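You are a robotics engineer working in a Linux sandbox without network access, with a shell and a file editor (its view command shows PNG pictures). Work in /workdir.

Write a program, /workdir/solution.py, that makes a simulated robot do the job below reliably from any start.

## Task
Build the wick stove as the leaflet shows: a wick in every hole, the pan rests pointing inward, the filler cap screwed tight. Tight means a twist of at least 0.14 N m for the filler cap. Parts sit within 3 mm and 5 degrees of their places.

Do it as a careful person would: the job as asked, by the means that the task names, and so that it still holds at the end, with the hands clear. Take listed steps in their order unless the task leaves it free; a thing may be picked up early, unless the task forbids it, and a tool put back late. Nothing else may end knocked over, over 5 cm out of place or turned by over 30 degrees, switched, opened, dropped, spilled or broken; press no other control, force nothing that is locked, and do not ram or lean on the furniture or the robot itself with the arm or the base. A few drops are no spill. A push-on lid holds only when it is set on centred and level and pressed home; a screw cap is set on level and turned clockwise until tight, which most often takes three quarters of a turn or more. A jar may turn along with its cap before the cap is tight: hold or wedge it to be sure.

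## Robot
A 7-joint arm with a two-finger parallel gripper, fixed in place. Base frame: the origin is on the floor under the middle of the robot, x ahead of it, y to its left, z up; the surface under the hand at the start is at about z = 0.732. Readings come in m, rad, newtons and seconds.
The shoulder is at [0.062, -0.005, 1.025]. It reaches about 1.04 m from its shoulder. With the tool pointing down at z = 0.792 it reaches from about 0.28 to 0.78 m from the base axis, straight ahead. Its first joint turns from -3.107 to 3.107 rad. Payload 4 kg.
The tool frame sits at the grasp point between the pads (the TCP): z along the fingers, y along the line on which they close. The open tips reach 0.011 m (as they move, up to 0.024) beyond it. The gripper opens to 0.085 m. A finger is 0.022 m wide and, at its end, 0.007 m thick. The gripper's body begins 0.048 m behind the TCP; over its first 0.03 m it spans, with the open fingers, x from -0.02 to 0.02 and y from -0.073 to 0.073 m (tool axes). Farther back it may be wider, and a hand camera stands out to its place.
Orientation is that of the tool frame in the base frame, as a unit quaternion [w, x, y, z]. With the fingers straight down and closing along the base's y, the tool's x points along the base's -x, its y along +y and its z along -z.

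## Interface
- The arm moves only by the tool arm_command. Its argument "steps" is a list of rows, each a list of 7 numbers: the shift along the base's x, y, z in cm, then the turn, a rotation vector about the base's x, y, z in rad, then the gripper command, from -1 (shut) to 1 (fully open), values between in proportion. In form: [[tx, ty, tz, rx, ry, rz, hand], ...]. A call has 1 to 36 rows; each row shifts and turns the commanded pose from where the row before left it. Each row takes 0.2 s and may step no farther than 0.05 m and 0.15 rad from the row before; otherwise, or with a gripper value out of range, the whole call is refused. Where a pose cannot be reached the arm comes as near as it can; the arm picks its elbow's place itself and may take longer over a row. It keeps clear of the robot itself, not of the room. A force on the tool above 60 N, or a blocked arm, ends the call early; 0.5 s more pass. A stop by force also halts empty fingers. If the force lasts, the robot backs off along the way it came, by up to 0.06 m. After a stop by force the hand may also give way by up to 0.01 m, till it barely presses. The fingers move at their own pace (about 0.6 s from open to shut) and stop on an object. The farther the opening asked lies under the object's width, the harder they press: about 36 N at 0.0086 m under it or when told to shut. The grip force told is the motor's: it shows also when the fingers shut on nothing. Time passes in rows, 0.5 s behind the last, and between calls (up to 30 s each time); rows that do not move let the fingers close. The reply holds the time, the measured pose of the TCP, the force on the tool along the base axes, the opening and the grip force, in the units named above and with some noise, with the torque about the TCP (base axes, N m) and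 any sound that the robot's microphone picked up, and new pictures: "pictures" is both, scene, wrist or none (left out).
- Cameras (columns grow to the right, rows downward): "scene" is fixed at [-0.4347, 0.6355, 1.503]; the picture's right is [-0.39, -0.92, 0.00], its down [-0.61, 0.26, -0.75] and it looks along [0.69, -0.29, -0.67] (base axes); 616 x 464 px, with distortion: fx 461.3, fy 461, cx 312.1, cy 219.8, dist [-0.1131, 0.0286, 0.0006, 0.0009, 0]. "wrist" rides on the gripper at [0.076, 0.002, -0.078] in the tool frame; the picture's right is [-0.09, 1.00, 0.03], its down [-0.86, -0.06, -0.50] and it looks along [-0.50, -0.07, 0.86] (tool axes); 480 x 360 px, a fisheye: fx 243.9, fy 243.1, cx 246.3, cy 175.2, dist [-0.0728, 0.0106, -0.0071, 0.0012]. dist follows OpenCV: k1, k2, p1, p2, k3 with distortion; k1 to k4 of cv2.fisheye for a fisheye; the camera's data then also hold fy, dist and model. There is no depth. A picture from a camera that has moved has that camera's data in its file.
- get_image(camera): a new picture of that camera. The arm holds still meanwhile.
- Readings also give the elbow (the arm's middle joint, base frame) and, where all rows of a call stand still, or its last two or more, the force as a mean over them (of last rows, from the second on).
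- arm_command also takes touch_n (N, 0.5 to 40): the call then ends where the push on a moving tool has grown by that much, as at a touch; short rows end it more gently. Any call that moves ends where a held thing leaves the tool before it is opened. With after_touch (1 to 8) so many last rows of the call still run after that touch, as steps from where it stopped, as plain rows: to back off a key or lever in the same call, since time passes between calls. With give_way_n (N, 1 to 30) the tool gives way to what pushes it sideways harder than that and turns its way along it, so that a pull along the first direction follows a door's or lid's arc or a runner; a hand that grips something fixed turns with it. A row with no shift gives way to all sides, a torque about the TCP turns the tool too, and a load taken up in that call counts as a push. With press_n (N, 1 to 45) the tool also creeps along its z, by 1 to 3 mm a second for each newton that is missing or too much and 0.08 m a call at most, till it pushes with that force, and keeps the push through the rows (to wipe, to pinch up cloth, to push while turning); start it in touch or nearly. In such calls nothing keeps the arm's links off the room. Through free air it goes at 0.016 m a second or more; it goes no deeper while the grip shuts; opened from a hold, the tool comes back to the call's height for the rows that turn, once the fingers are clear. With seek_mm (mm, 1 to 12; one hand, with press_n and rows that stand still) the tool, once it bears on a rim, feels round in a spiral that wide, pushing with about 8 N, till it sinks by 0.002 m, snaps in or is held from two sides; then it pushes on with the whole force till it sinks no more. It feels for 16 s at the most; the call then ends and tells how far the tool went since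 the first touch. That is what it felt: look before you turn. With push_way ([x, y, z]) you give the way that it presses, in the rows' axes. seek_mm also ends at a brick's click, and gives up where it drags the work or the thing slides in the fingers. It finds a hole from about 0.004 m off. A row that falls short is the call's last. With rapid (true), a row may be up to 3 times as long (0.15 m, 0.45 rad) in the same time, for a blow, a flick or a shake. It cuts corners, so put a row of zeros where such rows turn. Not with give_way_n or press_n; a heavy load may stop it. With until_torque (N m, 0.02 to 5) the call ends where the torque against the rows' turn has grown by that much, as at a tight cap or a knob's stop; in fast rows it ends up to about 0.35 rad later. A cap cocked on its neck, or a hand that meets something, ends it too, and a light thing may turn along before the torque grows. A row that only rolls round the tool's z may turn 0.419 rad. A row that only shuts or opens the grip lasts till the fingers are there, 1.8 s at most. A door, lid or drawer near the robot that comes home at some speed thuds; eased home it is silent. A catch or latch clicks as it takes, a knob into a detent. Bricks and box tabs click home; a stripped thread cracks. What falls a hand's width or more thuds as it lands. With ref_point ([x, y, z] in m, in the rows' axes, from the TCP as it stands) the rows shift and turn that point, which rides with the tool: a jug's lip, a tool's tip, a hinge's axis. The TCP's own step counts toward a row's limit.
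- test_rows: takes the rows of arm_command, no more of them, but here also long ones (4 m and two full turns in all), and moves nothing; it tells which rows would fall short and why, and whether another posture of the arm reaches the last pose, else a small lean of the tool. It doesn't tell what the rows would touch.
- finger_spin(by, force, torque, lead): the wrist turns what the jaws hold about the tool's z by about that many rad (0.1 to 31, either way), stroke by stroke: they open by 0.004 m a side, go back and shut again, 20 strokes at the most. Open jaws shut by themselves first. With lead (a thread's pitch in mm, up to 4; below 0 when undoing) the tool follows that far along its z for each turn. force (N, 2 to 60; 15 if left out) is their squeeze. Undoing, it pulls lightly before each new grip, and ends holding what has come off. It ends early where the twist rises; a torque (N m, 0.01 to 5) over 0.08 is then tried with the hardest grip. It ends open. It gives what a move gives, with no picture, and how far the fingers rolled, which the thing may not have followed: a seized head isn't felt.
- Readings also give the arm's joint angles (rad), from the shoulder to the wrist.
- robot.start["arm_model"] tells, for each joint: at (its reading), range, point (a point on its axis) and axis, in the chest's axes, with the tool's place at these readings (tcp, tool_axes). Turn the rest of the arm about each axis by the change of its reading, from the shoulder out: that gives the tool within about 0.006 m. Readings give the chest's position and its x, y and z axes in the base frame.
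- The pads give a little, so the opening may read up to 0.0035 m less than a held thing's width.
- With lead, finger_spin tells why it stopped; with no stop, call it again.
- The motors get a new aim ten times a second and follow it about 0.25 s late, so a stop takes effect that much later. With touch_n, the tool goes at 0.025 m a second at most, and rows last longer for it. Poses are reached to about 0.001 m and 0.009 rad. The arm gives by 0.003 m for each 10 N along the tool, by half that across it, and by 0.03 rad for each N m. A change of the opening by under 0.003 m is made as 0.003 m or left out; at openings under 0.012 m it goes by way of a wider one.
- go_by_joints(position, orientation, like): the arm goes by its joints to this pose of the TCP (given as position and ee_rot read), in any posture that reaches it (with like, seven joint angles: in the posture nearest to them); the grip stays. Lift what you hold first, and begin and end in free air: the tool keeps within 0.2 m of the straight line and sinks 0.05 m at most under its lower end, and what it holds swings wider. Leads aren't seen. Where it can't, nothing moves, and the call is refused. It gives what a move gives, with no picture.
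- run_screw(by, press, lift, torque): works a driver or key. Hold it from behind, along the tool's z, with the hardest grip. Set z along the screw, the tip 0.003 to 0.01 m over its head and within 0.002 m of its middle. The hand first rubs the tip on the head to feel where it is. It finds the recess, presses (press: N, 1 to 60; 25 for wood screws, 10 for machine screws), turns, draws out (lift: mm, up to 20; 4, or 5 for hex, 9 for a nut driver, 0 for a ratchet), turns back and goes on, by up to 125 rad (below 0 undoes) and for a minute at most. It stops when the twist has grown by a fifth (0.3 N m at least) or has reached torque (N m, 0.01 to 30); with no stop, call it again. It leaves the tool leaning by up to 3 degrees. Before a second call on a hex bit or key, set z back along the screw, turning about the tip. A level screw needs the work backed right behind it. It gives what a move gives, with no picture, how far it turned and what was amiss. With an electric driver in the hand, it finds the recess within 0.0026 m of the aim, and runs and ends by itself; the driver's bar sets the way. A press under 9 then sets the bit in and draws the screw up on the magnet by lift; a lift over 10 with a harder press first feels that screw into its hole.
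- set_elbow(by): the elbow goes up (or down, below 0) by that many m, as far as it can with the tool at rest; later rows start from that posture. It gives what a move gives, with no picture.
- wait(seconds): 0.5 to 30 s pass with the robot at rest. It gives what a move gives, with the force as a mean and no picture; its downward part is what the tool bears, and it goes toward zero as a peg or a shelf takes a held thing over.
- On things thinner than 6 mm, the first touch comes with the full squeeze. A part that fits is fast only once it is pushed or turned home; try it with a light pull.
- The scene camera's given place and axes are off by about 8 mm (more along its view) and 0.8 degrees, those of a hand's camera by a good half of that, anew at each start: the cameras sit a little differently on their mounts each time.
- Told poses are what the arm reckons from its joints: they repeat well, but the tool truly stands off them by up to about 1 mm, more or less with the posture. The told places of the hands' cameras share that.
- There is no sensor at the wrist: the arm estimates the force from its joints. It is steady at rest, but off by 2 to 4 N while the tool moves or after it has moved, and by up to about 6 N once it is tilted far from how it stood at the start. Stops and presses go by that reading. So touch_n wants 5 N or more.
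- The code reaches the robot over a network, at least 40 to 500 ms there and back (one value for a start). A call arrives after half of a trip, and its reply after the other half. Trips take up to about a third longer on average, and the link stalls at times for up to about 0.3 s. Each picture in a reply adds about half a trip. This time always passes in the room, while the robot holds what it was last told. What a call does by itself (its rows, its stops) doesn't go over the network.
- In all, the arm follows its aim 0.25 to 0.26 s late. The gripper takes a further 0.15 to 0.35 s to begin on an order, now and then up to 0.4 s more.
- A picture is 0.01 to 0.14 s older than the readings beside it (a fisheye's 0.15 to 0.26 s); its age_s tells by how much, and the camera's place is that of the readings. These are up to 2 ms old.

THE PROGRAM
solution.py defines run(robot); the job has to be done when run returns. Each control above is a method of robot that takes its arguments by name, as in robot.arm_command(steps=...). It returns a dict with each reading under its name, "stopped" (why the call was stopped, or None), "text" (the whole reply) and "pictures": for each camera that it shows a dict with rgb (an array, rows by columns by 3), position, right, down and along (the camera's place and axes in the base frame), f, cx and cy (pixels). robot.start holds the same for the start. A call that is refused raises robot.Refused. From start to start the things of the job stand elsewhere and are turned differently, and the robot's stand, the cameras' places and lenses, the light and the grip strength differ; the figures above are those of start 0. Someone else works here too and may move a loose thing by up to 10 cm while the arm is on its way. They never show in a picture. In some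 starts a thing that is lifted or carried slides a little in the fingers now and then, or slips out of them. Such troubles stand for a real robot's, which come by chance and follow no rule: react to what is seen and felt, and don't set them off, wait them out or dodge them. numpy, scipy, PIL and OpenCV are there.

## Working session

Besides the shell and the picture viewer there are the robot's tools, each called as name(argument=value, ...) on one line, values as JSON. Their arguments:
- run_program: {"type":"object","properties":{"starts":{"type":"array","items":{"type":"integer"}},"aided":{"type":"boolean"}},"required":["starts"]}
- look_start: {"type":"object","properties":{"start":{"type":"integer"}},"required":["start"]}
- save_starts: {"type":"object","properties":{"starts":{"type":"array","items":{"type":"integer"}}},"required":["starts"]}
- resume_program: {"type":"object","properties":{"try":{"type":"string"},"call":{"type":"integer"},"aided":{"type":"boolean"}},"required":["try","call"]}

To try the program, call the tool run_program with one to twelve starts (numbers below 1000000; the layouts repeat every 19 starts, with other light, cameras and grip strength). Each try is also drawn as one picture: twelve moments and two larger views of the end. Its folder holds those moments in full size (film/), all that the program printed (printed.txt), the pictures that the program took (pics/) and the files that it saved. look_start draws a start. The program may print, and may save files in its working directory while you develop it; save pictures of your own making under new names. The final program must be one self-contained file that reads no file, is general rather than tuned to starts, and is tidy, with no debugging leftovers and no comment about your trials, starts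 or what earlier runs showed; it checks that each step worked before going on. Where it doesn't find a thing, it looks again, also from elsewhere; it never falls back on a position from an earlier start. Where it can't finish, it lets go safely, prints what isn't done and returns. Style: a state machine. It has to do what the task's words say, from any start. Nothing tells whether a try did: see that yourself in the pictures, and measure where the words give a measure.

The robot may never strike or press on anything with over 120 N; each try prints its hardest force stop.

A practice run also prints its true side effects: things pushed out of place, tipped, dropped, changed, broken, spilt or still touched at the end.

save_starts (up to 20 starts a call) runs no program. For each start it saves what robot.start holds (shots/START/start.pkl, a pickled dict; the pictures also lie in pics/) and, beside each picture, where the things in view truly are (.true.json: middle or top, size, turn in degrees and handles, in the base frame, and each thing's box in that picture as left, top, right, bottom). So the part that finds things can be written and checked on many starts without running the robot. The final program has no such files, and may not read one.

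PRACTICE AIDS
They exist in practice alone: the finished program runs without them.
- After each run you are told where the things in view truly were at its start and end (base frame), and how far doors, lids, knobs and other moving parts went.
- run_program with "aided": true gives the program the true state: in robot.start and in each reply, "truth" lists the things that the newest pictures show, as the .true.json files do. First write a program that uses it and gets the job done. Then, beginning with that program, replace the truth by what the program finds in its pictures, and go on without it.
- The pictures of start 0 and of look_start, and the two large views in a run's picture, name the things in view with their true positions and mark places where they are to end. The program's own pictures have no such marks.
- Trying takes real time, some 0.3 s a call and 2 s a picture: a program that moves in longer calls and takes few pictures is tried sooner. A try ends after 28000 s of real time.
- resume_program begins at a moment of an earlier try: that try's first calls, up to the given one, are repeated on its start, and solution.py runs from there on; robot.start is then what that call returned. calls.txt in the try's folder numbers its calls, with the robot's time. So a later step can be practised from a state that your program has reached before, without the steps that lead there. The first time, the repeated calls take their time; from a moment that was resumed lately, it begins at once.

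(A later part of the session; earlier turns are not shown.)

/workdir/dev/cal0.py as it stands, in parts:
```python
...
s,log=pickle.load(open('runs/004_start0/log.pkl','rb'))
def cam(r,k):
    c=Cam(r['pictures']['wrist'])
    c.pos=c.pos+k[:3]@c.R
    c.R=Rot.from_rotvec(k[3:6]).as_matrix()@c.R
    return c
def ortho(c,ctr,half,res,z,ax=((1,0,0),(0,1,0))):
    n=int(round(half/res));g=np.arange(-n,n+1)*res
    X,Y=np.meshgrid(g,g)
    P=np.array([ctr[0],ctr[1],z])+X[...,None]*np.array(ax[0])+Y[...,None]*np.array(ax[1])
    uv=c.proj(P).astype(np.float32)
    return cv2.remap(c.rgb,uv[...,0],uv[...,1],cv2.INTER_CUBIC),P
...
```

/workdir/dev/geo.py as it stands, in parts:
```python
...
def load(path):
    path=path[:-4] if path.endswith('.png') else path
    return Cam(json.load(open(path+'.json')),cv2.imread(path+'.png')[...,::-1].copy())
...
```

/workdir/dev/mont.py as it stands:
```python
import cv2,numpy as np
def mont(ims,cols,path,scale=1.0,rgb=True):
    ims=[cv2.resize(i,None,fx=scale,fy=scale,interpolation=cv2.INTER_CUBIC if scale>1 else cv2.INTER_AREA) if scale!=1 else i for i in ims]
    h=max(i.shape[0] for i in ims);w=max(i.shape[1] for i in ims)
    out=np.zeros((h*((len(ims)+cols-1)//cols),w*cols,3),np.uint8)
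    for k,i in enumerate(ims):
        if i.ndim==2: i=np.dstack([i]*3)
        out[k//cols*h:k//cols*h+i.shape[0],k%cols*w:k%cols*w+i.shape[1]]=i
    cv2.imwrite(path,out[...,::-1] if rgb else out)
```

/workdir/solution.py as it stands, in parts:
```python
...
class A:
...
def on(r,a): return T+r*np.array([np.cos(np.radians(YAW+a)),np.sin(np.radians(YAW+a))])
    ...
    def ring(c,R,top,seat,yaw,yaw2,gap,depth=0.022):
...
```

View /workdir/pics/a.png

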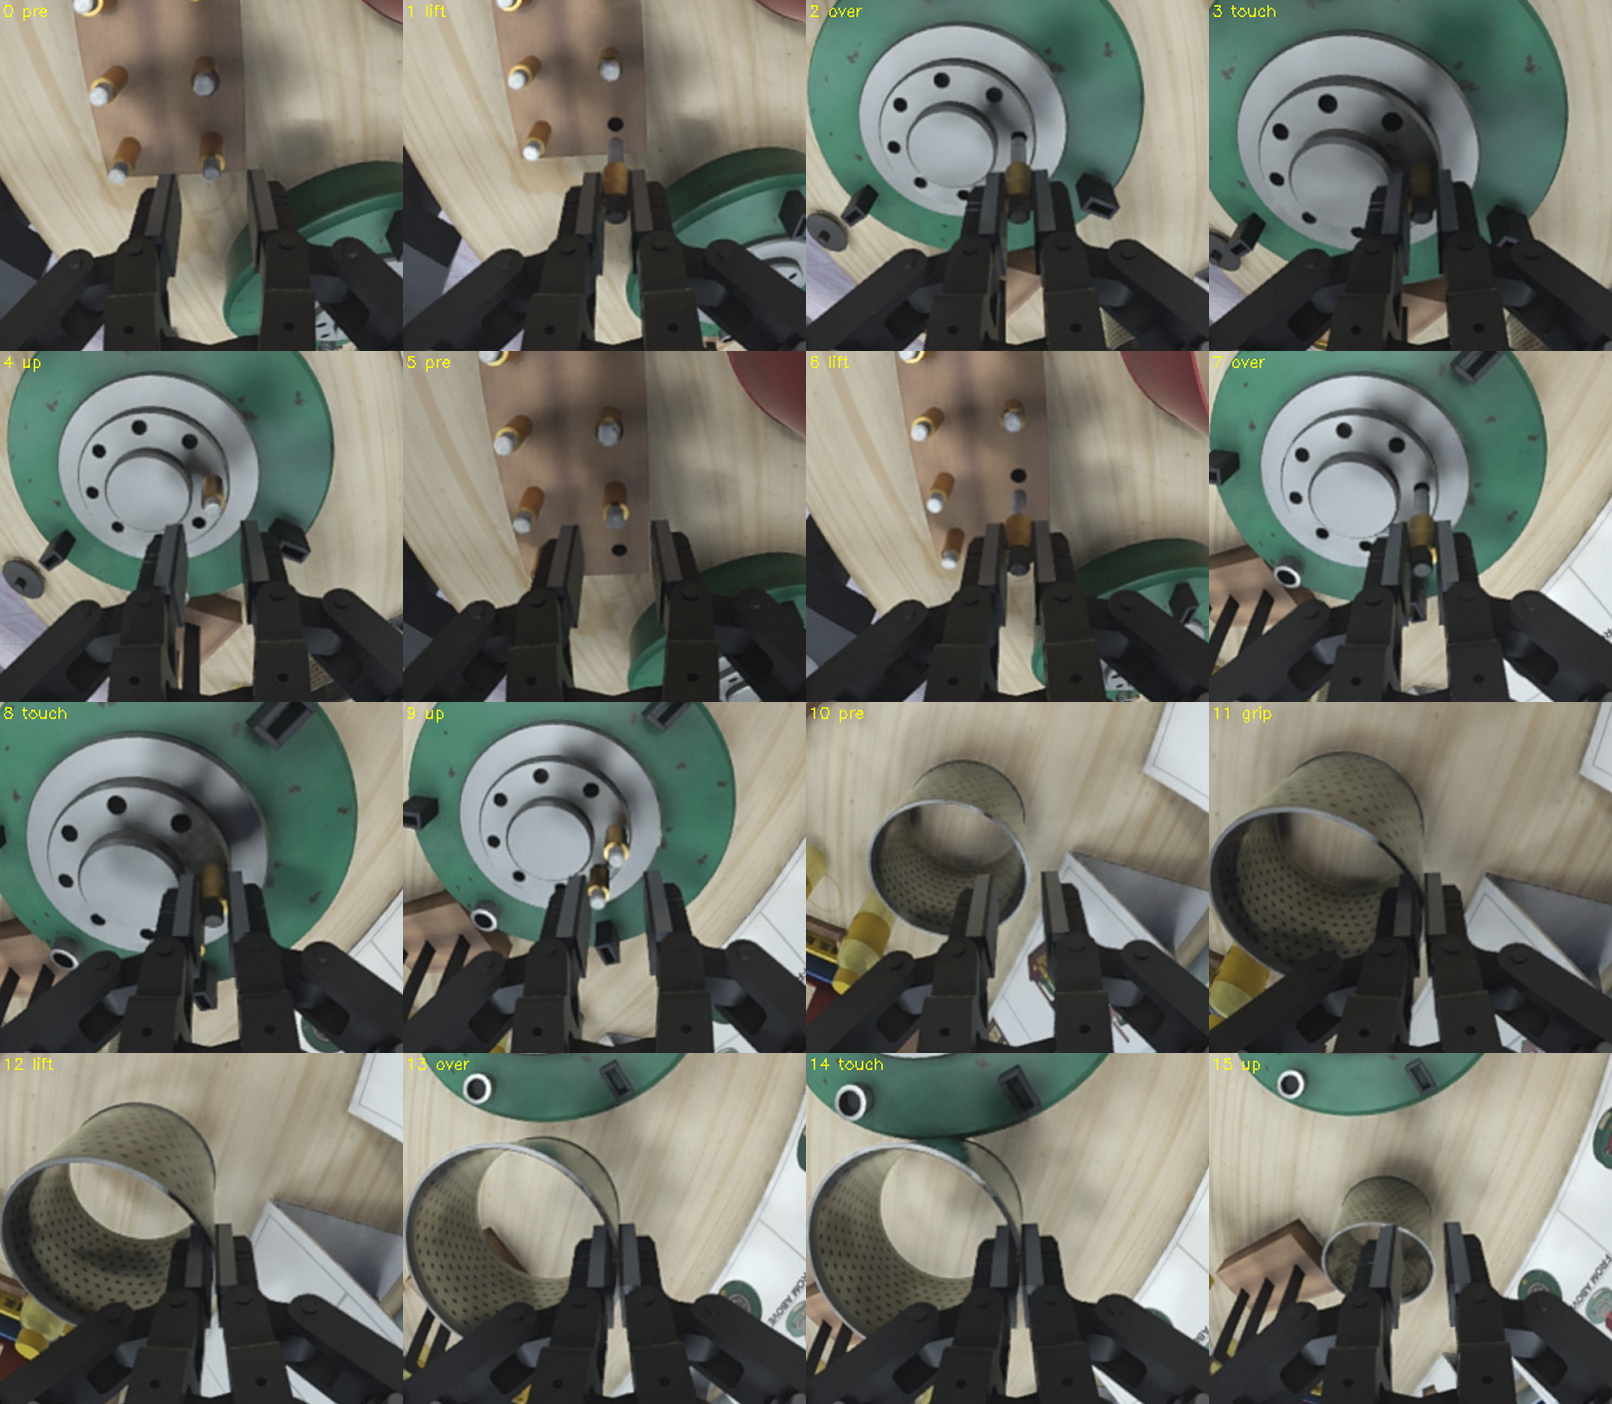

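View /workdir/runs/007_start0/film.png

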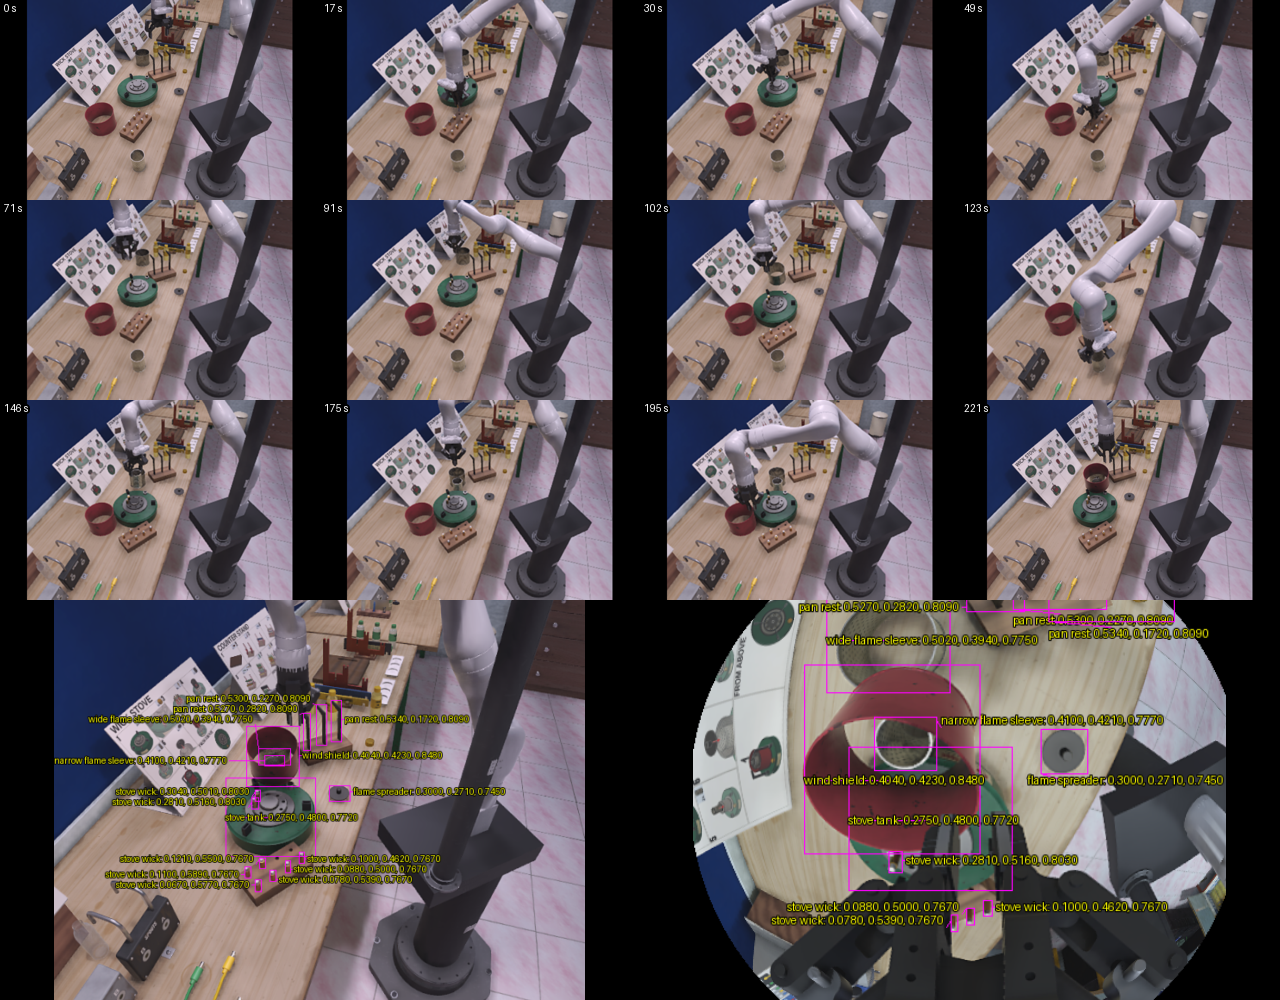

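```bash
cd /workdir; cat > dev/meas4.py <<'EOF'
from cal0 import *
k=np.load('dev/k0.npy')[:6]
l5=pickle.load(open('runs/005_start0/log.pkl','rb'))[1];l7=pickle.load(open('runs/007_start0/log.pkl','rb'))[1]
ims=[]
for r in (log[28],l5[0],l7[4],l7[13]):
    c=cam(r,k);q=r['ee_rot'];R=Rot.from_quat([q[1],q[2],q[3],q[0]]).as_matrix()
    p=np.array(r['position'])+R@[0.011,0,-0.03]
    o=ortho(c,p,0.08,0.0002,p[2],(R[:,1],-R[:,2]))[0]
    o=(255*(o/255.)**0.6).astype(np.uint8)
    o[::50,::4]=(255,0,0);o[::4,::50]=(255,0,0);o[250]=(0,255,0);ims.append(o[100:700]);print(r['finger_gap'])
mont(ims,2,'pics/a.png')
EOF
python3 dev/meas4.py
```

```text
0.0853
0.0505
0.0224
0.0035
```

View /workdir/pics/a.png

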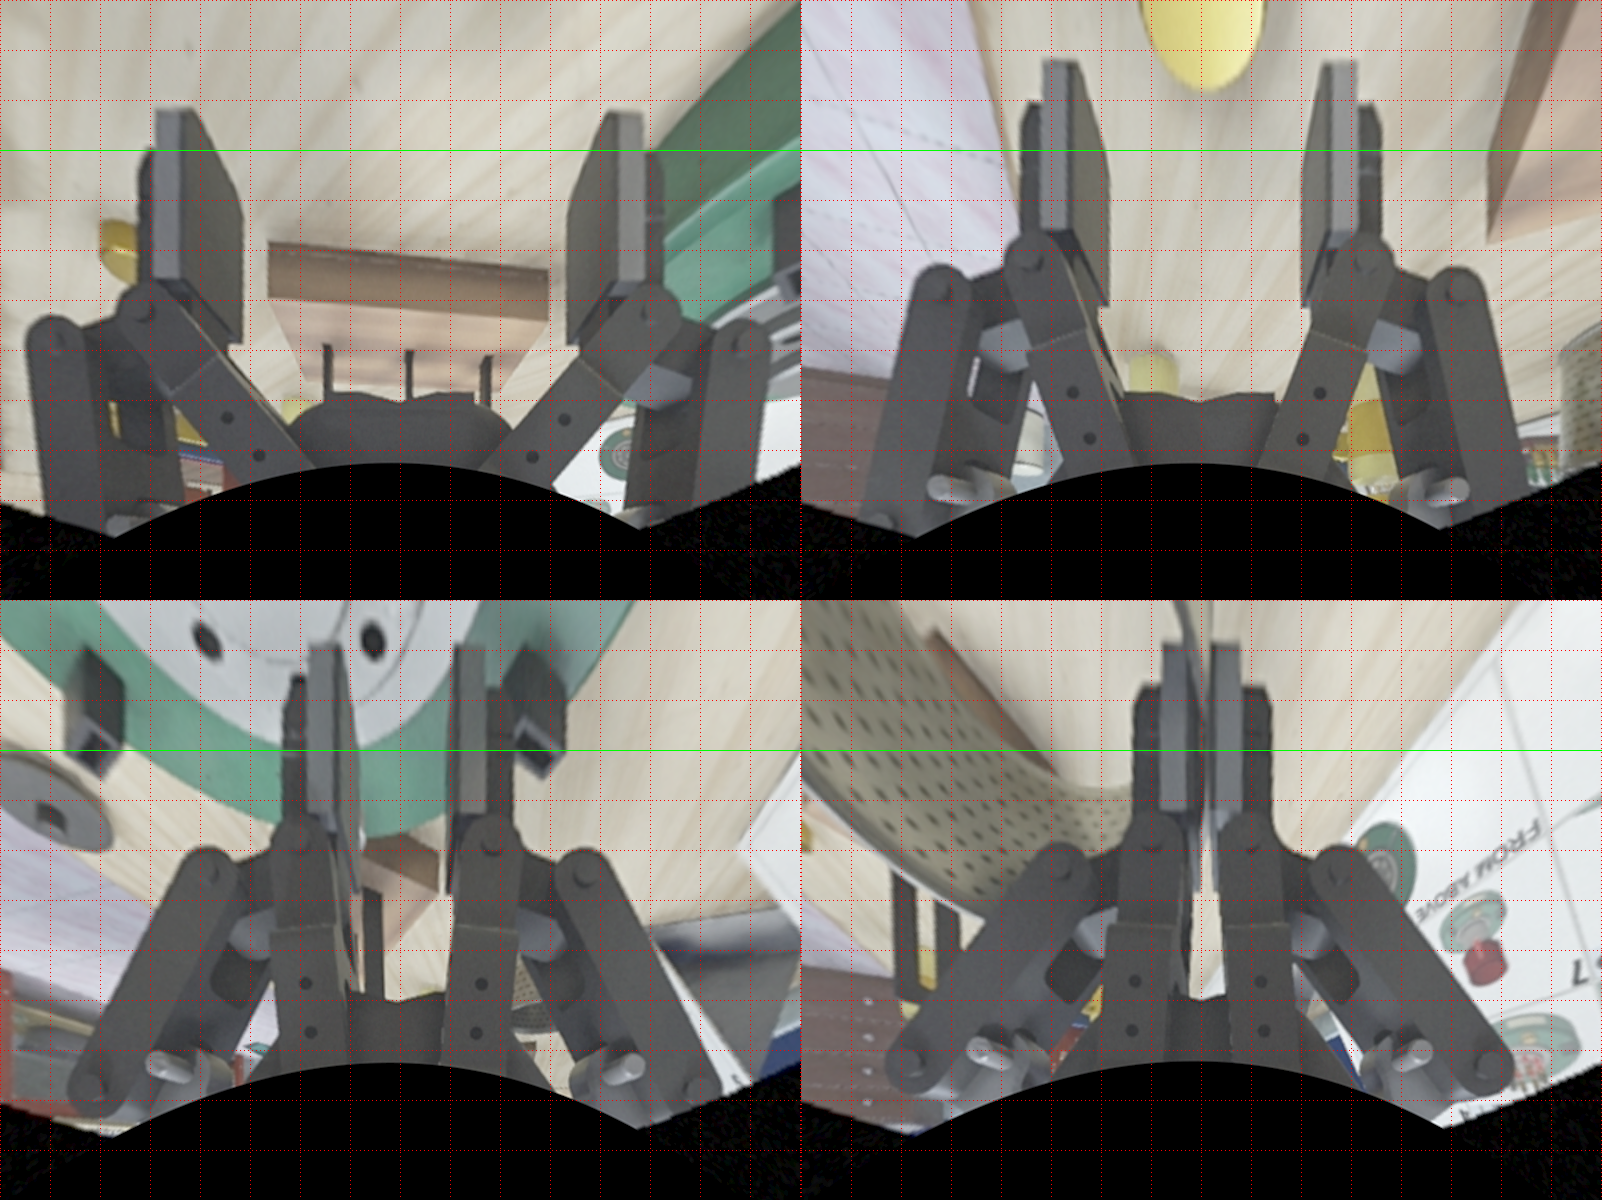

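```bash
mkdir -p /workdir/src; cd /workdir; cat > src/a_head.py <<'EOF'
"""Builds the wick stove in the leaflet's order.

Filler cap, eight wicks, wide sleeve, narrow sleeve, flame spreader, wind shield, three pan rests.
Lengths are in m and angles in rad. The heights of the parts count from the surface they stand on.
"""
import cv2
import numpy as np
from scipy.optimize import least_squares
from scipy.spatial.transform import Rotation

DEG = np.pi / 180
UP = np.array([0.0, 0.0, 1.0])

# The robot
BENCH_GUESS = 0.731
REACH = 0.712            # farthest wrist from the shoulder that leaves the elbow bent
WRIST = 0.310            # from the wrist back to the TCP
FULL_GAP = 0.085

# The tank: round steps as (radius, top), and its fittings
BODY, SEAT, PLATE, BOSS = (0.114, 0.050), (0.064, 0.062), (0.0455, 0.070), (0.025, 0.080)
HOLE_RING, HOLE_RADIUS = 0.036, 0.0042
FITTING_RING = 0.0942    # the neck lies on the tank's x axis, the sockets between
NECK_TOP, SOCKET_TOP = 0.066, 0.078
SOCKET_ANGLES = np.array([60, 180, 300]) * DEG


class Trouble(Exception):
    """A step did not work out."""


# ---------------------------------------------------------------- geometry

def wrap(angle):
    return (angle + np.pi) % (2 * np.pi) - np.pi


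def heading(angle):
    """Level unit vectors for the given angles."""
    angle = np.asarray(angle, float)
    return np.stack([np.cos(angle), np.sin(angle), np.zeros_like(angle)], -1)


def bearing(vector):
    return np.arctan2(vector[..., 1], vector[..., 0])


def level_distance(a, b):
    return np.linalg.norm((np.asarray(a) - b)[..., :2], axis=-1)


def at_height(point, z):
    return np.array([point[0], point[1], z])


def turn(rotation_vector):
    return Rotation.from_rotvec(rotation_vector).as_matrix()


def turn_vector(matrix):
    return Rotation.from_matrix(matrix).as_rotvec()


def pointing_down(yaw, pitch=0.0, roll=0.0):
    """Tool axes with the camera looking toward yaw; pitch swings the fingertips that way too."""
    return turn(UP * yaw) @ turn([0, -pitch, 0]) @ turn([roll, 0, 0]) @ np.diag([-1.0, 1.0, -1.0])


def yaw_of(axes):
    """The turn about the vertical that is left when the tool's lean is taken out."""
    q = Rotation.from_matrix(axes @ np.diag([-1.0, 1.0, -1.0])).as_quat()
    return wrap(2 * np.arctan2(q[2], q[3]))


class Pose:
    """A place and three axes (the columns of R)."""

    def __init__(self, p, R=None):
        self.p = np.array(p, float)
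        self.R = np.eye(3) if R is None else np.array(R, float)

    def __matmul__(self, other):
        return Pose(self.p + self.R @ other.p, self.R @ other.R)

    def inverse(self):
        return Pose(-self.R.T @ self.p, self.R.T)

    def apply(self, points):
        return np.asarray(points) @ self.R.T + self.p

    def local(self, points):
        return (np.asarray(points) - self.p) @ self.R

    def shifted(self, by):
        return Pose(self.p + by, self.R)

    def raised_to(self, z):
        return Pose(at_height(self.p, z), self.R)

    @property
    def yaw(self):
        return bearing(self.R[:, 0])

    @property
    def tilt(self):
        return np.arccos(np.clip(self.R[2, 2], -1, 1))


def upright(p, yaw=0.0):
    return Pose(p, turn(UP * yaw))


def tool_pose(reply):
    w, x, y, z = reply["ee_rot"]
    return Pose(reply["position"], Rotation.from_quat([x, y, z, w]).as_matrix())


def tip_reach(gap):
    """How far the fingertips stand beyond the TCP at this opening."""
    return np.interp(gap, [0, 0.022, 0.05, 0.068, 0.085], [0.024, 0.0235, 0.0205, 0.0167, 0.011])


def hand_boxes(gap):
    """The hand as boxes in the tool frame: rows of (x0, x1, y0, y1, z0, z1)."""
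    tip, half = tip_reach(gap), gap / 2
    flare = min(half + 0.034, 0.075)
    finger = [(-0.011, 0.011, half, half + 0.007, tip - 0.038, tip),
              (-0.008, 0.008, half, half + 0.012, tip - 0.038, tip - 0.008),
              (-0.018, 0.018, half * 0.8, half + 0.015, tip - 0.05, tip - 0.035),
              (-0.015, 0.015, half * 0.6, flare, tip - 0.06, tip - 0.04),
              (-0.018, 0.018, half * 0.3, (flare + 0.075) / 2, -0.06, tip - 0.055)]
    other = [(x0, x1, -y1, -y0, z0, z1) for x0, x1, y0, y1, z0, z1 in finger]
    body = [(-0.02, 0.02, -0.075, 0.075, -0.10, -0.048), (-0.045, 0.045, -0.045, 0.045, -0.20, -0.078)]
    camera = [(0.045, 0.108, -0.028, 0.028, -0.14, -0.062)]
    return np.array(finger + other + body + camera)


EOF
cat > src/b_shot.py <<'EOF'
# ---------------------------------------------------------------- pictures

def sample(image, uv):
    """The image's values at the pixels uv, of any shape; zero outside."""
    flat = np.asarray(uv, np.float32).reshape(-1, 2)
    padded = np.zeros((-(-len(flat) // 1024) * 1024, 2), np.float32)
    padded[:len(flat)] = flat
    values = cv2.remap(image, padded.reshape(-1, 1024, 2), None, cv2.INTER_LINEAR)
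    return values.reshape((len(padded),) + image.shape[2:])[:len(flat)].reshape(uv.shape[:-1] + image.shape[2:])


def blur(image, sigma):
    return cv2.GaussianBlur(image, (0, 0), sigma)


class Shot:
    """A picture with its camera, and the pose of the hand that carried the camera."""

    def __init__(self, picture, tool=None, gap=None):
        self.rgb = picture["rgb"].astype(np.float32)
        self.grey = self.rgb.mean(2)
        u, _, vt = np.linalg.svd(np.array([picture["right"], picture["down"], picture["along"]]).T)
        self.told = self.camera = Pose(picture["position"], u @ vt)
        self.focal = np.array([picture["f"], picture.get("fy", picture["f"])])
        self.centre = np.array([picture["cx"], picture["cy"]])
        self.dist = np.array(picture.get("dist", np.zeros(5)), float)
        self.fisheye = picture.get("model") == "fisheye"
        self.tool, self.gap = tool, gap
        self._edges = self._clear = None

    def correct(self, mount):
        """Moves the camera from its told place by the measured error of its mount."""
        self.camera = self.told @ Pose(mount[:3], turn(mount[3:]))
        return self

    def project(self, points):
        q = self.camera.local(points)
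        r = np.hypot(q[..., 0], q[..., 1]) + 1e-9
        if self.fisheye:
            angle = np.minimum(np.arctan2(r, q[..., 2]), 1.5)
            bent = angle * np.polyval(np.r_[self.dist[3::-1], 1], angle * angle)
            return q[..., :2] * (bent / r)[..., None] * self.focal + self.centre
        depth = np.maximum(q[..., 2], r / 1.2)
        x, y = q[..., 0] / depth, q[..., 1] / depth
        k1, k2, p1, p2, k3 = self.dist
        r2 = x * x + y * y
        gain = 1 + r2 * (k1 + r2 * (k2 + r2 * k3))
        xy = np.stack([x * gain + 2 * p1 * x * y + p2 * (r2 + 2 * x * x),
                       y * gain + p1 * (r2 + 2 * y * y) + 2 * p2 * x * y], -1)
        return xy * self.focal + self.centre

    @property
    def clear(self):
        """1 where the picture shows the room, 0 on the hand and outside the lens."""
        if self._clear is None:
            mask = np.ones(self.grey.shape, np.uint8)
            if self.fisheye:
                lit = cv2.convexHull(np.argwhere(blur(self.grey, 1.5) > 35)[:, ::-1].astype(np.int32))
                mask = cv2.fillConvexPoly(mask * 0, lit, 1)
                mask = cv2.erode(mask, np.ones((7, 7), np.uint8))
            mask[:2] = mask[-2:] = mask[:, :2] = mask[:, -2:] = 0
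            if self.tool is not None:
                for x0, x1, y0, y1, z0, z1 in hand_boxes(self.gap)[:-2]:
                    corners = np.stack(np.meshgrid([x0, x1], np.linspace(y0, y1, 4), [z0, z1]), -1).reshape(-1, 3)
                    outline = cv2.convexHull(self.project(self.tool.apply(corners)).round().astype(np.int32))
                    cv2.fillConvexPoly(mask, outline, 0)
            self._clear = cv2.erode(mask, np.ones((3, 3), np.uint8)).astype(np.float32)
        return self._clear

    @property
    def edges(self):
        """Per pixel: the colour gradient's tensor (xx, xy, yy), scaled by the strongest edge nearby, and clear."""
        if self._edges is None:
            smooth = np.sqrt(blur(self.rgb, 0.7) + 8)
            gx, gy = cv2.Sobel(smooth, -1, 1, 0) / 8, cv2.Sobel(smooth, -1, 0, 1) / 8
            tensor = np.dstack([(gx * gx).sum(2), (gx * gy).sum(2), (gy * gy).sum(2)])
            strongest = blur(cv2.dilate(np.sqrt(tensor[..., 0] + tensor[..., 2]), np.ones((5, 5), np.uint8)), 1.5)
            self._edges = np.dstack([tensor * (self.clear / (strongest + 0.3) ** 2)[..., None], self.clear])
        return self._edges

    def colours(self, points):
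        """The colours at these places, and whether they are in view."""
        uv = self.project(points)
        return sample(self.rgb, uv), sample(self.clear, uv) > 0.99


def level_grid(centre, half, step):
    """A square of points on the level through centre; columns run along x, rows along y."""
    line = np.arange(-round(half / step), round(half / step) + 1) * step
    x, y = np.meshgrid(line, line)
    return np.stack([x, y, np.zeros_like(x)], -1) + centre


def disc_kernel(inner, outer, step):
    """A filter that takes the mean over a ring."""
    r = np.linalg.norm(level_grid(np.zeros(3), outer + step, step), axis=-1)
    weight = np.clip((outer - r) / step + 0.5, 0, 1) * (np.clip((r - inner) / step + 0.5, 0, 1) if inner else 1)
    return (weight / weight.sum()).astype(np.float32)


def ring_mean(image, inner, outer, step):
    return cv2.filter2D(image.astype(np.float32), -1, disc_kernel(inner, outer, step), borderType=cv2.BORDER_CONSTANT)


def greenness(rgb):
    red, green, blue = np.moveaxis(rgb, -1, 0)
    return np.clip((green - np.maximum(red, 0.9 * blue)) / (green + 10) * 8 - 0.4, 0, 1)


# ---------------------------------------------------------------- the tank

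def spot_tank(shot, centre, half):
    """Finds the green ring around the burner near centre, which lies on the tank's top."""
    step = 0.003
    grid = level_grid(centre, half + BODY[0], step)
    rgb, seen = shot.colours(grid)
    green = greenness(rgb) * seen
    score = ring_mean(green, SEAT[0] + 0.004, BODY[0] - 0.003, step) - ring_mean(green, 0, SEAT[0] - 0.008, step)
    score -= 0.5 * ring_mean(green, BODY[0] + 0.005, BODY[0] + 0.03, step)
    best = np.unravel_index(score.argmax(), score.shape)
    return grid[best] if score[best] > 0.25 else None


def hole_places(tank):
    return tank.apply(HOLE_RING * heading(np.arange(8) * 45 * DEG) + UP * PLATE[1])


def hole_centre(shot, guess):
    """The middle of the dark round hole near guess, on guess's level; None if there is no whole one."""
    step = 0.0003
    for _ in range(3):
        grid = level_grid(guess, 0.008, step)
        rgb, seen = shot.colours(grid)
        grey, r = rgb.mean(-1), level_distance(grid, guess)
        dark, light = np.percentile(grey[r < 0.004], 20), np.median(grey[(r > 0.0055) & (r < 0.007)])
        if not seen[r < 0.007].all() or dark > 0.6 * light:
            return None
        weight = np.clip((0.65 - (grey - dark) / (light - dark)) / 0.4, 0, 1) * (r < 0.0062)
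        guess = (grid * weight[..., None]).sum((0, 1)) / weight.sum()
    spread = np.cov((grid - guess)[..., :2].reshape(-1, 2).T, aweights=weight.ravel())
    small, large = 2 * np.sqrt(np.linalg.eigvalsh(spread))
    return guess if 0.0033 < small and large < 0.005 and large < 1.13 * small else None


def hole_sightings(shot, tank):
    """Pairs of hole number and pixel for the open holes that the picture shows."""
    centres = [hole_centre(shot, place) for place in hole_places(tank)]
    return [(i, shot.project(c)) for i, c in enumerate(centres) if c is not None]


def match_holes(shot, tank, half):
    """Shifts and turns tank, by less than half the holes' spacing, until its holes lie on those in the picture."""
    step = 0.0007
    grid = level_grid(tank.p + UP * PLATE[1], half + HOLE_RING + 0.012, step)
    rgb, seen = shot.colours(grid)
    light = np.log(rgb.mean(-1) + 10)
    dark = (ring_mean(light, 0.0055, 0.008, step) - ring_mean(light, 0, 0.003, step)) * seen
    dark = blur(np.clip(dark, 0, 1).astype(np.float32), 0.0008 / step)
    shifts = level_grid(np.zeros(3), half, step).reshape(-1, 1, 1, 3)
    turns = np.arange(-22, 23, 1.0) * DEG
    spots = shifts + HOLE_RING * heading(tank.yaw + turns[:, None] + np.arange(8) * 45 * DEG)
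    score = sample(dark, spots[..., :2] / step + len(grid) // 2).mean(-1)
    i, j = np.unravel_index(score.argmax(), score.shape)
    return upright(tank.p + shifts[i, 0, 0], tank.yaw + turns[j]) if score[i, j] > 0.2 else None


def fit_mount(sightings, tank, mount):
    """Fits the error of the camera's mount and the tank's pose to holes seen from several sides."""
    def misses(x):
        holes = hole_places(upright(x[6:9], x[9]))
        rows = [shot.correct(x[:6]).project(holes[[i for i, _ in seen]]) - [uv for _, uv in seen]
                for shot, seen in sightings]
        return np.r_[np.concatenate(rows).ravel(), x[:3] / 0.01, x[3:6] / 0.02]
    fit = least_squares(misses, np.r_[mount, tank.p, tank.yaw], x_scale=0.01, loss="soft_l1", f_scale=0.5)
    return fit.x[:6], upright(fit.x[6:9], fit.x[9]), np.abs(misses(fit.x)).mean()


def face_neck(shots, tank):
    """Turns tank by whole hole spacings until its sockets and its neck lie where the pictures show them."""
    def score(pose):
        neck = pose.apply(FITTING_RING * heading(0.0) + UP * NECK_TOP + level_grid(np.zeros(3), 0.006, 0.003))
        along = FITTING_RING + np.linspace(-0.008, 0.008, 7)[:, None, None]
        sockets = pose.apply(along * heading(SOCKET_ANGLES) + UP * SOCKET_TOP)
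        votes = []
        for shot in shots:
            rgb, seen = shot.colours(sockets)
            votes += list((1 - greenness(rgb))[seen] * (rgb.mean(-1)[seen] < 80))
            rgb, seen = shot.colours(neck)
            votes += list(1 - greenness(rgb)[seen][::3])
        return np.mean(votes)
    return max((upright(tank.p, tank.yaw + i * 45 * DEG) for i in range(8)), key=score)


EOF
cat > src/e_arm.py <<'EOF'
# ---------------------------------------------------------------- the arm

class Arm:
    """Moves the tool between poses and keeps the newest readings."""

    def __init__(self, robot):
        self.robot = robot
        self.shoulder = np.array(robot.start["chest position"]) + robot.start["arm_model"]["point"][1]
        self.mount = np.zeros(6)
        self.opening = FULL_GAP
        self.take(robot.start)

    def take(self, reply):
        self.reply, self.pose, self.gap = reply, tool_pose(reply), reply["finger_gap"]
        return reply

    def azimuth(self, point):
        return bearing(np.asarray(point) - self.shoulder)

    def stretch(self, pose):
        return np.linalg.norm(pose.p - WRIST * pose.R[:, 2] - self.shoulder)

    def twist(self, pose):
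        """The last joint's angle, near enough: 0 with the camera on the far side, +-pi at its ends."""
        return wrap(yaw_of(pose.R) - self.azimuth(pose.p - WRIST * pose.R[:, 2]) - np.pi)

    def within_reach(self, pose, pivot=None):
        """The pose, leaned outward about pivot (or the TCP) as far as it takes to reach it."""
        pivot = pose.p if pivot is None else pivot
        axis = heading(self.azimuth(pivot) - np.pi / 2)
        for lean in np.arange(0, 60, 0.5) * DEG:
            R = turn(axis * lean)
            leaned = Pose(pivot + R @ (pose.p - pivot), R @ pose.R)
            if self.stretch(leaned) <= REACH:
                return leaned
        raise Trouble("a pose is out of reach")

    def send(self, rows, **options):
        hand = float(np.clip(2 * self.opening / FULL_GAP - 1, -1, 1))
        steps = [[float(v) for v in row] + [hand] for row in rows]
        options.setdefault("pictures", "none")
        return self.take(self.robot.arm_command(steps=steps, **options))

    def rest(self, rows, **options):
        return self.send(np.zeros((rows, 6)), **options)

    def grip(self, opening):
        self.opening = opening
        return self.rest(4)

    def rows_through(self, poses):
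        chain = [self.pose] + poses
        return [np.r_[(b.p - a.p) * 100, turn_vector(b.R @ a.R.T)] for a, b in zip(chain, chain[1:])]

    def line(self, goal, step=0.02, **options):
        """One call along the straight line to goal. Tells why it stopped early, if it did."""
        shift, spin = goal.p - self.pose.p, turn_vector(goal.R @ self.pose.R.T)
        count = int(np.clip(np.ceil(max(np.linalg.norm(shift) / step, np.linalg.norm(spin) / 0.1)), 1, 36))
        return self.send([np.r_[shift * 100, spin] / count] * count, **options)["stopped"]

    def settle(self, goal, within=0.0004):
        """Small moves until the tool stands at goal."""
        for _ in range(4):
            if (np.linalg.norm(goal.p - self.pose.p) < within
                    and np.linalg.norm(turn_vector(goal.R @ self.pose.R.T)) < 0.006):
                break
            if self.line(goal):
                raise Trouble("the arm was stopped: " + self.reply["stopped"])

    def sweep(self, start, goal):
        """Poses on the way round the shoulder, with the wrist turning the way that its range allows."""
        def describe(pose, twist):
            azimuth, yaw = self.azimuth(pose.p), yaw_of(pose.R)
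            relative = twist + wrap(yaw - azimuth - np.pi - twist)
            lean = turn_vector(turn(-UP * azimuth) @ pose.R @ pointing_down(yaw).T @ turn(UP * azimuth))
            return np.r_[azimuth, level_distance(pose.p, self.shoulder), pose.p[2], relative, lean]
        a, b = describe(start[0], start[1]), describe(goal, self.twist(goal))
        span = max(np.linalg.norm((b - a)[:3] * [max(a[1], b[1]), 1, 1]) / 0.01,
                   (abs((b - a)[0] + (b - a)[3]) + np.linalg.norm((b - a)[4:])) / 0.03)
        poses = []
        for t in np.linspace(0, 1, int(span) + 2)[1:]:
            azimuth, radius, z, relative, *lean = a + (b - a) * t
            R = turn(UP * azimuth) @ turn(lean) @ pointing_down(relative + np.pi)
            poses.append(self.within_reach(Pose(at_height(self.shoulder + radius * heading(azimuth), z), R)))
        return poses

    def travel(self, goal, height=0.0, pace=1.0):
        """Up to height, round to above goal and down to it."""
        top = max(height, min(self.pose.p[2], goal.p[2]))
        corners = [self.pose.raised_to(max(top, self.pose.p[2])), goal.raised_to(max(top, goal.p[2])), goal]
        twist = self.twist(self.pose)
        twist += 2 * np.pi * round((self.reply["joint angles"][6] - twist) / (2 * np.pi))
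        start, fine = (self.pose, twist), []
        for i, corner in enumerate(corners):
            if i == 0:
                rise = np.arange(self.pose.p[2], corner.p[2], 0.01)[1:]
                fine += [self.within_reach(self.pose.raised_to(z)) for z in rise]
                start = (corner, twist)
            else:
                fine += self.sweep(start, corner)
                start = (corner, self.twist(corner))
        poses, last = [], self.pose
        for pose, following in zip(fine, fine[1:] + [None]):
            if (following is None or np.linalg.norm(following.p - last.p) > 0.042 * pace
                    or np.linalg.norm(turn_vector(following.R @ last.R.T)) > 0.135):
                poses.append(pose)
                last = pose
        while poses:
            stopped = self.send(self.rows_through(poses[:36]))["stopped"]
            if stopped:
                raise Trouble("the arm was stopped: " + stopped)
            poses = poses[36:]
            if poses and not self.near(poses[0]):
                self.line(poses[0])
        if not self.near(last, 0.006, 0.04):
            self.line(last)
            if not self.near(last, 0.01, 0.06):
                raise Trouble("the arm fell short")

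    def near(self, pose, distance=0.049, angle=0.147):
        return (np.linalg.norm(pose.p - self.pose.p) < distance
                and np.linalg.norm(turn_vector(pose.R @ self.pose.R.T)) < angle)

    def view(self, target, aim, yaw, pitch=0.0, roll=0.0):
        """The tool's pose that has target at aim, a point in the tool frame."""
        R = pointing_down(yaw, pitch, roll)
        return self.within_reach(Pose(target - R @ aim, R), target)

    def shoot(self):
        """A picture by the hand's camera, once the hand is at rest."""
        reply = self.rest(1, pictures="wrist")
        return Shot(reply["pictures"]["wrist"], self.pose, self.gap).correct(self.mount)


EOF
cat > src/z_collect.py <<'EOF'
def run(robot):
    arm = Arm(robot)
    spot = spot_tank(Shot(robot.start["pictures"]["scene"]), np.array([0.35, 0.35, BENCH_GUESS + 0.05]), 0.5)
    az = arm.azimuth(spot)
    for rel, aim, pitch, roll in [(-30, (0.03, 0, 0.22), 0, 0), (-60, (0.01, 0, 0.13), 0, 0), (-110, (0.04, 0.0, 0.14), -25, 0),
                                  (-150, (0.03, 0.06, 0.13), 0, 0), (-195, (0.03, 0, 0.15), 20, 0), (-240, (0.03, -0.06, 0.13), 0, 0),
                                  (-280, (0.03, 0, 0.15), 0, -22), (-320, (0.06, 0, 0.13), 0, 0)]:
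        TAG[0] = "cal"
        arm.travel(arm.view(spot + UP * 0.02, np.array(aim), az + rel * DEG, pitch * DEG, roll * DEG))
        arm.shoot()
    for a in np.arange(-52.5, 53, 15):
        TAG[0] = "survey"
        p = at_height(arm.shoulder + 0.58 * heading(az + a * DEG), BENCH_GUESS + 0.30)
        arm.travel(arm.within_reach(Pose(p, pointing_down(az + (a + 90) * DEG, -8 * DEG))))
        arm.shoot()
EOF
cat > src/y_debug.py <<'EOF'


# ---- development hooks
import pickle as _pk, sys as _sys
TAG = [""]
_LOG = []
_shoot, _run, _take = Arm.shoot, run, Arm.take
def _shoot2(self):
    s = _shoot(self)
    f = _sys._getframe(1); names = []
    while f and len(names) < 3:
        names.append(f.f_code.co_name); f = f.f_back
    r = dict(self.reply); r["tag"] = TAG[0] or "/".join(names); r["mount"] = self.mount.copy()
    r["ctx"] = globals().get("_ctx", lambda: None)()
    _LOG.append(r)
    _CALLS.append(f"   shot {len(_LOG)-1} {r['tag']}")
    return s
_CALLS = []
def _take2(self, r):
    extra = [l for l in r['text'].split('\n') if l.split(':')[0] not in ('time_s','position','ee_rot','ft_force','mean force','torque','finger_gap','grip_force','joint angles','elbow','chest position','chest axes',"joints allow a turn about the tool's z of")]
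    f = _sys._getframe(1); names = []
    while f and len(names) < 5:
        names.append(f.f_code.co_name); f = f.f_back
    _CALLS.append(f"{sum(not c.startswith(' ') for c in _CALLS)} t{r['time_s']} {'/'.join(names[1:])} {r['position']} F{r.get('mean force', r['ft_force'])} T{r['torque']} gap {r['finger_gap']} {r['grip_force']} j7 {r['joint angles'][6]} {' '.join(extra)[:260]}")
    return _take(self, r)
Arm.shoot, Arm.take = _shoot2, _take2
_print = print
def print(*a):
    _CALLS.append("   >> " + " ".join(str(x) for x in a)); _print(*a)
def run(robot):
    try:
        _run(robot)
    finally:
        _pk.dump((robot.start, _LOG), open("log.pkl", "wb"))
        open("trace.txt", "w").write("\n".join(_CALLS) + "\n")
EOF
cat src/a_head.py src/b_shot.py src/e_arm.py src/z_collect.py src/y_debug.py > solution.py
python3 - <<'EOF'
import pickle,json,numpy as np,time
from solution import *
for s in range(19):
    d=pickle.load(open(f'shots/{s}/start.pkl','rb'));t=json.load(open(f'shots/{s}/pics/000_scene.true.json'))['things'][0]
    t0=time.time();p=spot_tank(Shot(d['pictures']['scene']),np.array([0.35,0.35,0.781]),0.5)
    print(s,(p-t['centre'])[:2].round(3),round(time.time()-t0,2),end='; ')
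EOF
```

```text
Traceback (most recent call last):
  File "<stdin>", line 6, in <module>
TypeError: print() got an unexpected keyword argument 'end'
```

```bash
cd /workdir; sed -i 's/^def print(\*a):/def print(*a, **k):/; s/; _print(\*a)$/; _print(*a, **k)/' src/y_debug.py; cat src/a_head.py src/b_shot.py src/e_arm.py src/z_collect.py src/y_debug.py > solution.py
python3 - <<'EOF'
import pickle,json,numpy as np,time
from solution import *
for s in range(19):
    d=pickle.load(open(f'shots/{s}/start.pkl','rb'));t=json.load(open(f'shots/{s}/pics/000_scene.true.json'))['things'][0]
    t0=time.time();p=spot_tank(Shot(d['pictures']['scene']),np.array([0.35,0.35,0.781]),0.5)
    print(s,(p-t['centre'])[:2].round(3),round(time.time()-t0,2),end='; ')
EOF
```

```text
0 [ 0.019 -0.002] 0.06; 1 [-0.001  0.024] 0.05; 2 [ 0.014 -0.02 ] 0.05; 3 [ 0.025 -0.002] 0.04; 4 [0.014 0.006] 0.04; 5 [ 0.003 -0.027] 0.04; 6 [0.007 0.005] 0.04; 7 [ 0.005 -0.029] 0.04; 8 [-0.006 -0.002] 0.04; 9 [-0.004  0.009] 0.04; 10 [ 0.001 -0.01 ] 0.04; 11 [-0.017 -0.02 ] 0.04; 12 [-0.    -0.027] 0.04; 13 [0.006 0.005] 0.04; 14 [-0.    -0.005] 0.04; 15 [ 0.005 -0.01 ] 0.05; 16 [0.012 0.   ] 0.05; 17 [0.006 0.   ] 0.04; 18 [0.007 0.   ] 0.04; 
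```

run_program(starts=[2,4,7,15])

```text
start 2: the program ran to its end; ended at 45 s after 32 calls; force stops 0; side effects: none; picture: runs/008_start2/film.png
truly, at the start (base frame, m): stove tank middle [0.507, 0.511, 0.77], turned -42.0 degrees; stove wick middle [0.135, 0.649, 0.765], turned -63.0 degrees; stove wick middle [0.165, 0.622, 0.765], turned -33.0 degrees; stove wick middle [0.194, 0.595, 0.765], turned -74.0 degrees; stove wick middle [0.224, 0.568, 0.765], turned 57.0 degrees; stove wick middle [0.165, 0.681, 0.765], turned -89.0 degrees; stove wick middle [0.194, 0.655, 0.765], turned -113.0 degrees; stove wick middle [0.224, 0.628, 0.765], turned -104.0 degrees; stove wick middle [0.254, 0.601, 0.765], turned 133.0 degrees; wide flame sleeve middle [0.313, 0.695, 0.773], turned 153.0 degrees; narrow flame sleeve middle [0.425, 0.725, 0.775], turned 64.0 degrees; wind shield middle [0.708, 0.373, 0.778], turned 34.0 degrees; flame spreader middle [0.373, 0.344, 0.743], turned 54.0 degrees; pan rest middle [0.553, 0.26, 0.807], turned -129.0 degrees; pan rest middle [0.596, 0.225, 0.807], turned -129.0 degrees; pan rest middle [0.639, 0.19, 0.807], turned -129.0 degrees
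truly, at the end (base frame, m): stove tank middle [0.507, 0.511, 0.77], turned -42.0 degrees; stove wick middle [0.135, 0.649, 0.765], turned -63.0 degrees; stove wick middle [0.165, 0.622, 0.765], turned -33.0 degrees; stove wick middle [0.194, 0.595, 0.765], turned -74.0 degrees; stove wick middle [0.224, 0.568, 0.765], turned 57.0 degrees; stove wick middle [0.165, 0.681, 0.765], turned -89.0 degrees; stove wick middle [0.194, 0.655, 0.765], turned -113.0 degrees; stove wick middle [0.224, 0.628, 0.765], turned -104.0 degrees; stove wick middle [0.254, 0.601, 0.765], turned 133.0 degrees; wide flame sleeve middle [0.313, 0.695, 0.773], turned 153.0 degrees; narrow flame sleeve middle [0.425, 0.725, 0.775], turned 64.0 degrees; wind shield middle [0.708, 0.373, 0.778], turned 34.0 degrees; flame spreader middle [0.373, 0.344, 0.743], turned 54.0 degrees; pan rest middle [0.553, 0.26, 0.807], turned -129.0 degrees; pan rest middle [0.596, 0.225, 0.807], turned -129.0 degrees; pan rest middle [0.639, 0.19, 0.807], turned -129.0 degrees

start 4: the program ran to its end; ended at 44 s after 32 calls; force stops 0; side effects: none; picture: runs/008_start4/film.png
truly, at the start (base frame, m): stove tank middle [0.477, 0.569, 0.768], turned -52.0 degrees; stove wick middle [0.144, 0.647, 0.763], turned -127.0 degrees; stove wick middle [0.16, 0.61, 0.763], turned 118.0 degrees; stove wick middle [0.176, 0.573, 0.763], turned -134.0 degrees; stove wick middle [0.192, 0.537, 0.763], turned -63.0 degrees; stove wick middle [0.185, 0.664, 0.763], turned 163.0 degrees; stove wick middle [0.201, 0.627, 0.763], turned -154.0 degrees; stove wick middle [0.217, 0.591, 0.763], turned 86.0 degrees; stove wick middle [0.233, 0.554, 0.763], turned 147.0 degrees; wide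 flame sleeve middle [0.087, 0.743, 0.77], turned 175.0 degrees; narrow flame sleeve middle [0.257, 0.782, 0.773], turned 171.0 degrees; wind shield middle [0.614, 0.399, 0.775], turned -66.0 degrees; flame spreader middle [0.299, 0.379, 0.74], turned 52.0 degrees; pan rest middle [0.512, 0.317, 0.805], turned -118.0 degrees; pan rest middle [0.561, 0.292, 0.805], turned -118.0 degrees; pan rest middle [0.61, 0.266, 0.805], turned -118.0 degrees
truly, at the end (base frame, m): stove tank middle [0.477, 0.569, 0.768], turned -52.0 degrees; stove wick middle [0.144, 0.647, 0.763], turned -127.0 degrees; stove wick middle [0.16, 0.61, 0.763], turned 118.0 degrees; stove wick middle [0.176, 0.573, 0.763], turned -134.0 degrees; stove wick middle [0.192, 0.537, 0.763], turned -63.0 degrees; stove wick middle [0.185, 0.664, 0.763], turned 163.0 degrees; stove wick middle [0.201, 0.627, 0.763], turned -154.0 degrees; stove wick middle [0.217, 0.591, 0.763], turned 86.0 degrees; stove wick middle [0.233, 0.554, 0.763], turned 147.0 degrees; wide flame sleeve middle [0.087, 0.743, 0.77], turned 175.0 degrees; narrow flame sleeve middle [0.257, 0.782, 0.773], turned 171.0 degrees; wind shield middle [0.614, 0.399, 0.775], turned -66.0 degrees; flame spreader middle [0.299, 0.379, 0.74], turned 52.0 degrees; pan rest middle [0.512, 0.317, 0.805], turned -118.0 degrees; pan rest middle [0.561, 0.292, 0.805], turned -118.0 degrees; pan rest middle [0.61, 0.266, 0.805], turned -118.0 degrees

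start 7: the program ran to its end; ended at 49 s after 32 calls; force stops 0; side effects: none; picture: runs/008_start7/film.png
truly, at the start (base frame, m): stove tank middle [0.369, 0.427, 0.764], turned -43.0 degrees; stove wick middle [0.054, 0.547, 0.759], turned -180.0 degrees; stove wick middle [0.084, 0.521, 0.759], turned -138.0 degrees; stove wick middle [0.113, 0.494, 0.759], turned 112.0 degrees; stove wick middle [0.143, 0.467, 0.759], turned 116.0 degrees; stove wick middle [0.084, 0.58, 0.759], turned 166.0 degrees; stove wick middle [0.113, 0.553, 0.759], turned -5.0 degrees; stove wick middle [0.143, 0.526, 0.759], turned -98.0 degrees; stove wick middle [0.172, 0.499, 0.759], turned -171.0 degrees; wide flame sleeve middle [0.262, 0.695, 0.767], turned 97.0 degrees; narrow flame sleeve middle [0.029, 0.662, 0.769], turned 117.0 degrees; wind shield middle [0.444, 0.156, 0.772], turned -72.0 degrees; flame spreader middle [0.263, 0.307, 0.737], turned -162.0 degrees; pan rest middle [0.684, 0.261, 0.801], turned 107.0 degrees; pan rest middle [0.632, 0.245, 0.801], turned 107.0 degrees; pan rest middle [0.579, 0.23, 0.801], turned 107.0 degrees
truly, at the end (base frame, m): stove tank middle [0.369, 0.427, 0.764], turned -43.0 degrees; stove wick middle [0.054, 0.547, 0.759], turned -180.0 degrees; stove wick middle [0.084, 0.521, 0.759], turned -138.0 degrees; stove wick middle [0.113, 0.494, 0.759], turned 112.0 degrees; stove wick middle [0.143, 0.467, 0.759], turned 116.0 degrees; stove wick middle [0.084, 0.58, 0.759], turned 166.0 degrees; stove wick middle [0.113, 0.553, 0.759], turned -5.0 degrees; stove wick middle [0.143, 0.526, 0.759], turned -98.0 degrees; stove wick middle [0.172, 0.499, 0.759], turned -171.0 degrees; wide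 flame sleeve middle [0.262, 0.695, 0.767], turned 97.0 degrees; narrow flame sleeve middle [0.029, 0.662, 0.769], turned 117.0 degrees; wind shield middle [0.444, 0.156, 0.772], turned -72.0 degrees; flame spreader middle [0.263, 0.307, 0.737], turned -162.0 degrees; pan rest middle [0.684, 0.261, 0.801], turned 107.0 degrees; pan rest middle [0.632, 0.245, 0.801], turned 107.0 degrees; pan rest middle [0.579, 0.23, 0.801], turned 107.0 degrees

start 15: the program ran to its end; ended at 53 s after 32 calls; force stops 0; side effects: none; picture: runs/008_start15/film.png
truly, at the start (base frame, m): stove tank middle [0.363, 0.471, 0.776], turned -48.0 degrees; stove wick middle [0.018, 0.504, 0.771], turned 111.0 degrees; stove wick middle [0.05, 0.479, 0.771], turned 169.0 degrees; stove wick middle [0.082, 0.455, 0.771], turned 62.0 degrees; stove wick middle [0.113, 0.431, 0.771], turned -57.0 degrees; stove wick middle [0.045, 0.539, 0.771], turned -115.0 degrees; stove wick middle [0.077, 0.514, 0.771], turned 75.0 degrees; stove wick middle [0.108, 0.49, 0.771], turned -4.0 degrees; stove wick middle [0.14, 0.466, 0.771], turned 100.0 degrees; wide flame sleeve middle [0.643, 0.332, 0.779], turned -69.0 degrees; narrow flame sleeve middle [0.041, 0.73, 0.781], turned -81.0 degrees; wind shield middle [0.491, 0.181, 0.784], turned 125.0 degrees; flame spreader middle [-0.01, 0.633, 0.749], turned 13.0 degrees; pan rest middle [0.332, 0.745, 0.813], turned 175.0 degrees; pan rest middle [0.327, 0.69, 0.813], turned 175.0 degrees; pan rest middle [0.322, 0.635, 0.813], turned 175.0 degrees
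truly, at the end (base frame, m): stove tank middle [0.363, 0.471, 0.776], turned -48.0 degrees; stove wick middle [0.018, 0.504, 0.771], turned 111.0 degrees; stove wick middle [0.05, 0.479, 0.771], turned 169.0 degrees; stove wick middle [0.082, 0.455, 0.771], turned 62.0 degrees; stove wick middle [0.113, 0.431, 0.771], turned -57.0 degrees; stove wick middle [0.045, 0.539, 0.771], turned -115.0 degrees; stove wick middle [0.077, 0.514, 0.771], turned 75.0 degrees; stove wick middle [0.108, 0.49, 0.771], turned -4.0 degrees; stove wick middle [0.14, 0.466, 0.771], turned 100.0 degrees; wide flame sleeve middle [0.643, 0.332, 0.779], turned -69.0 degrees; narrow flame sleeve middle [0.041, 0.73, 0.781], turned -81.0 degrees; wind shield middle [0.491, 0.181, 0.784], turned 125.0 degrees; flame spreader middle [-0.01, 0.633, 0.749], turned 13.0 degrees; pan rest middle [0.332, 0.745, 0.813], turned 175.0 degrees; pan rest middle [0.327, 0.69, 0.813], turned 175.0 degrees; pan rest middle [0.322, 0.635, 0.813], turned 175.0 degrees
```

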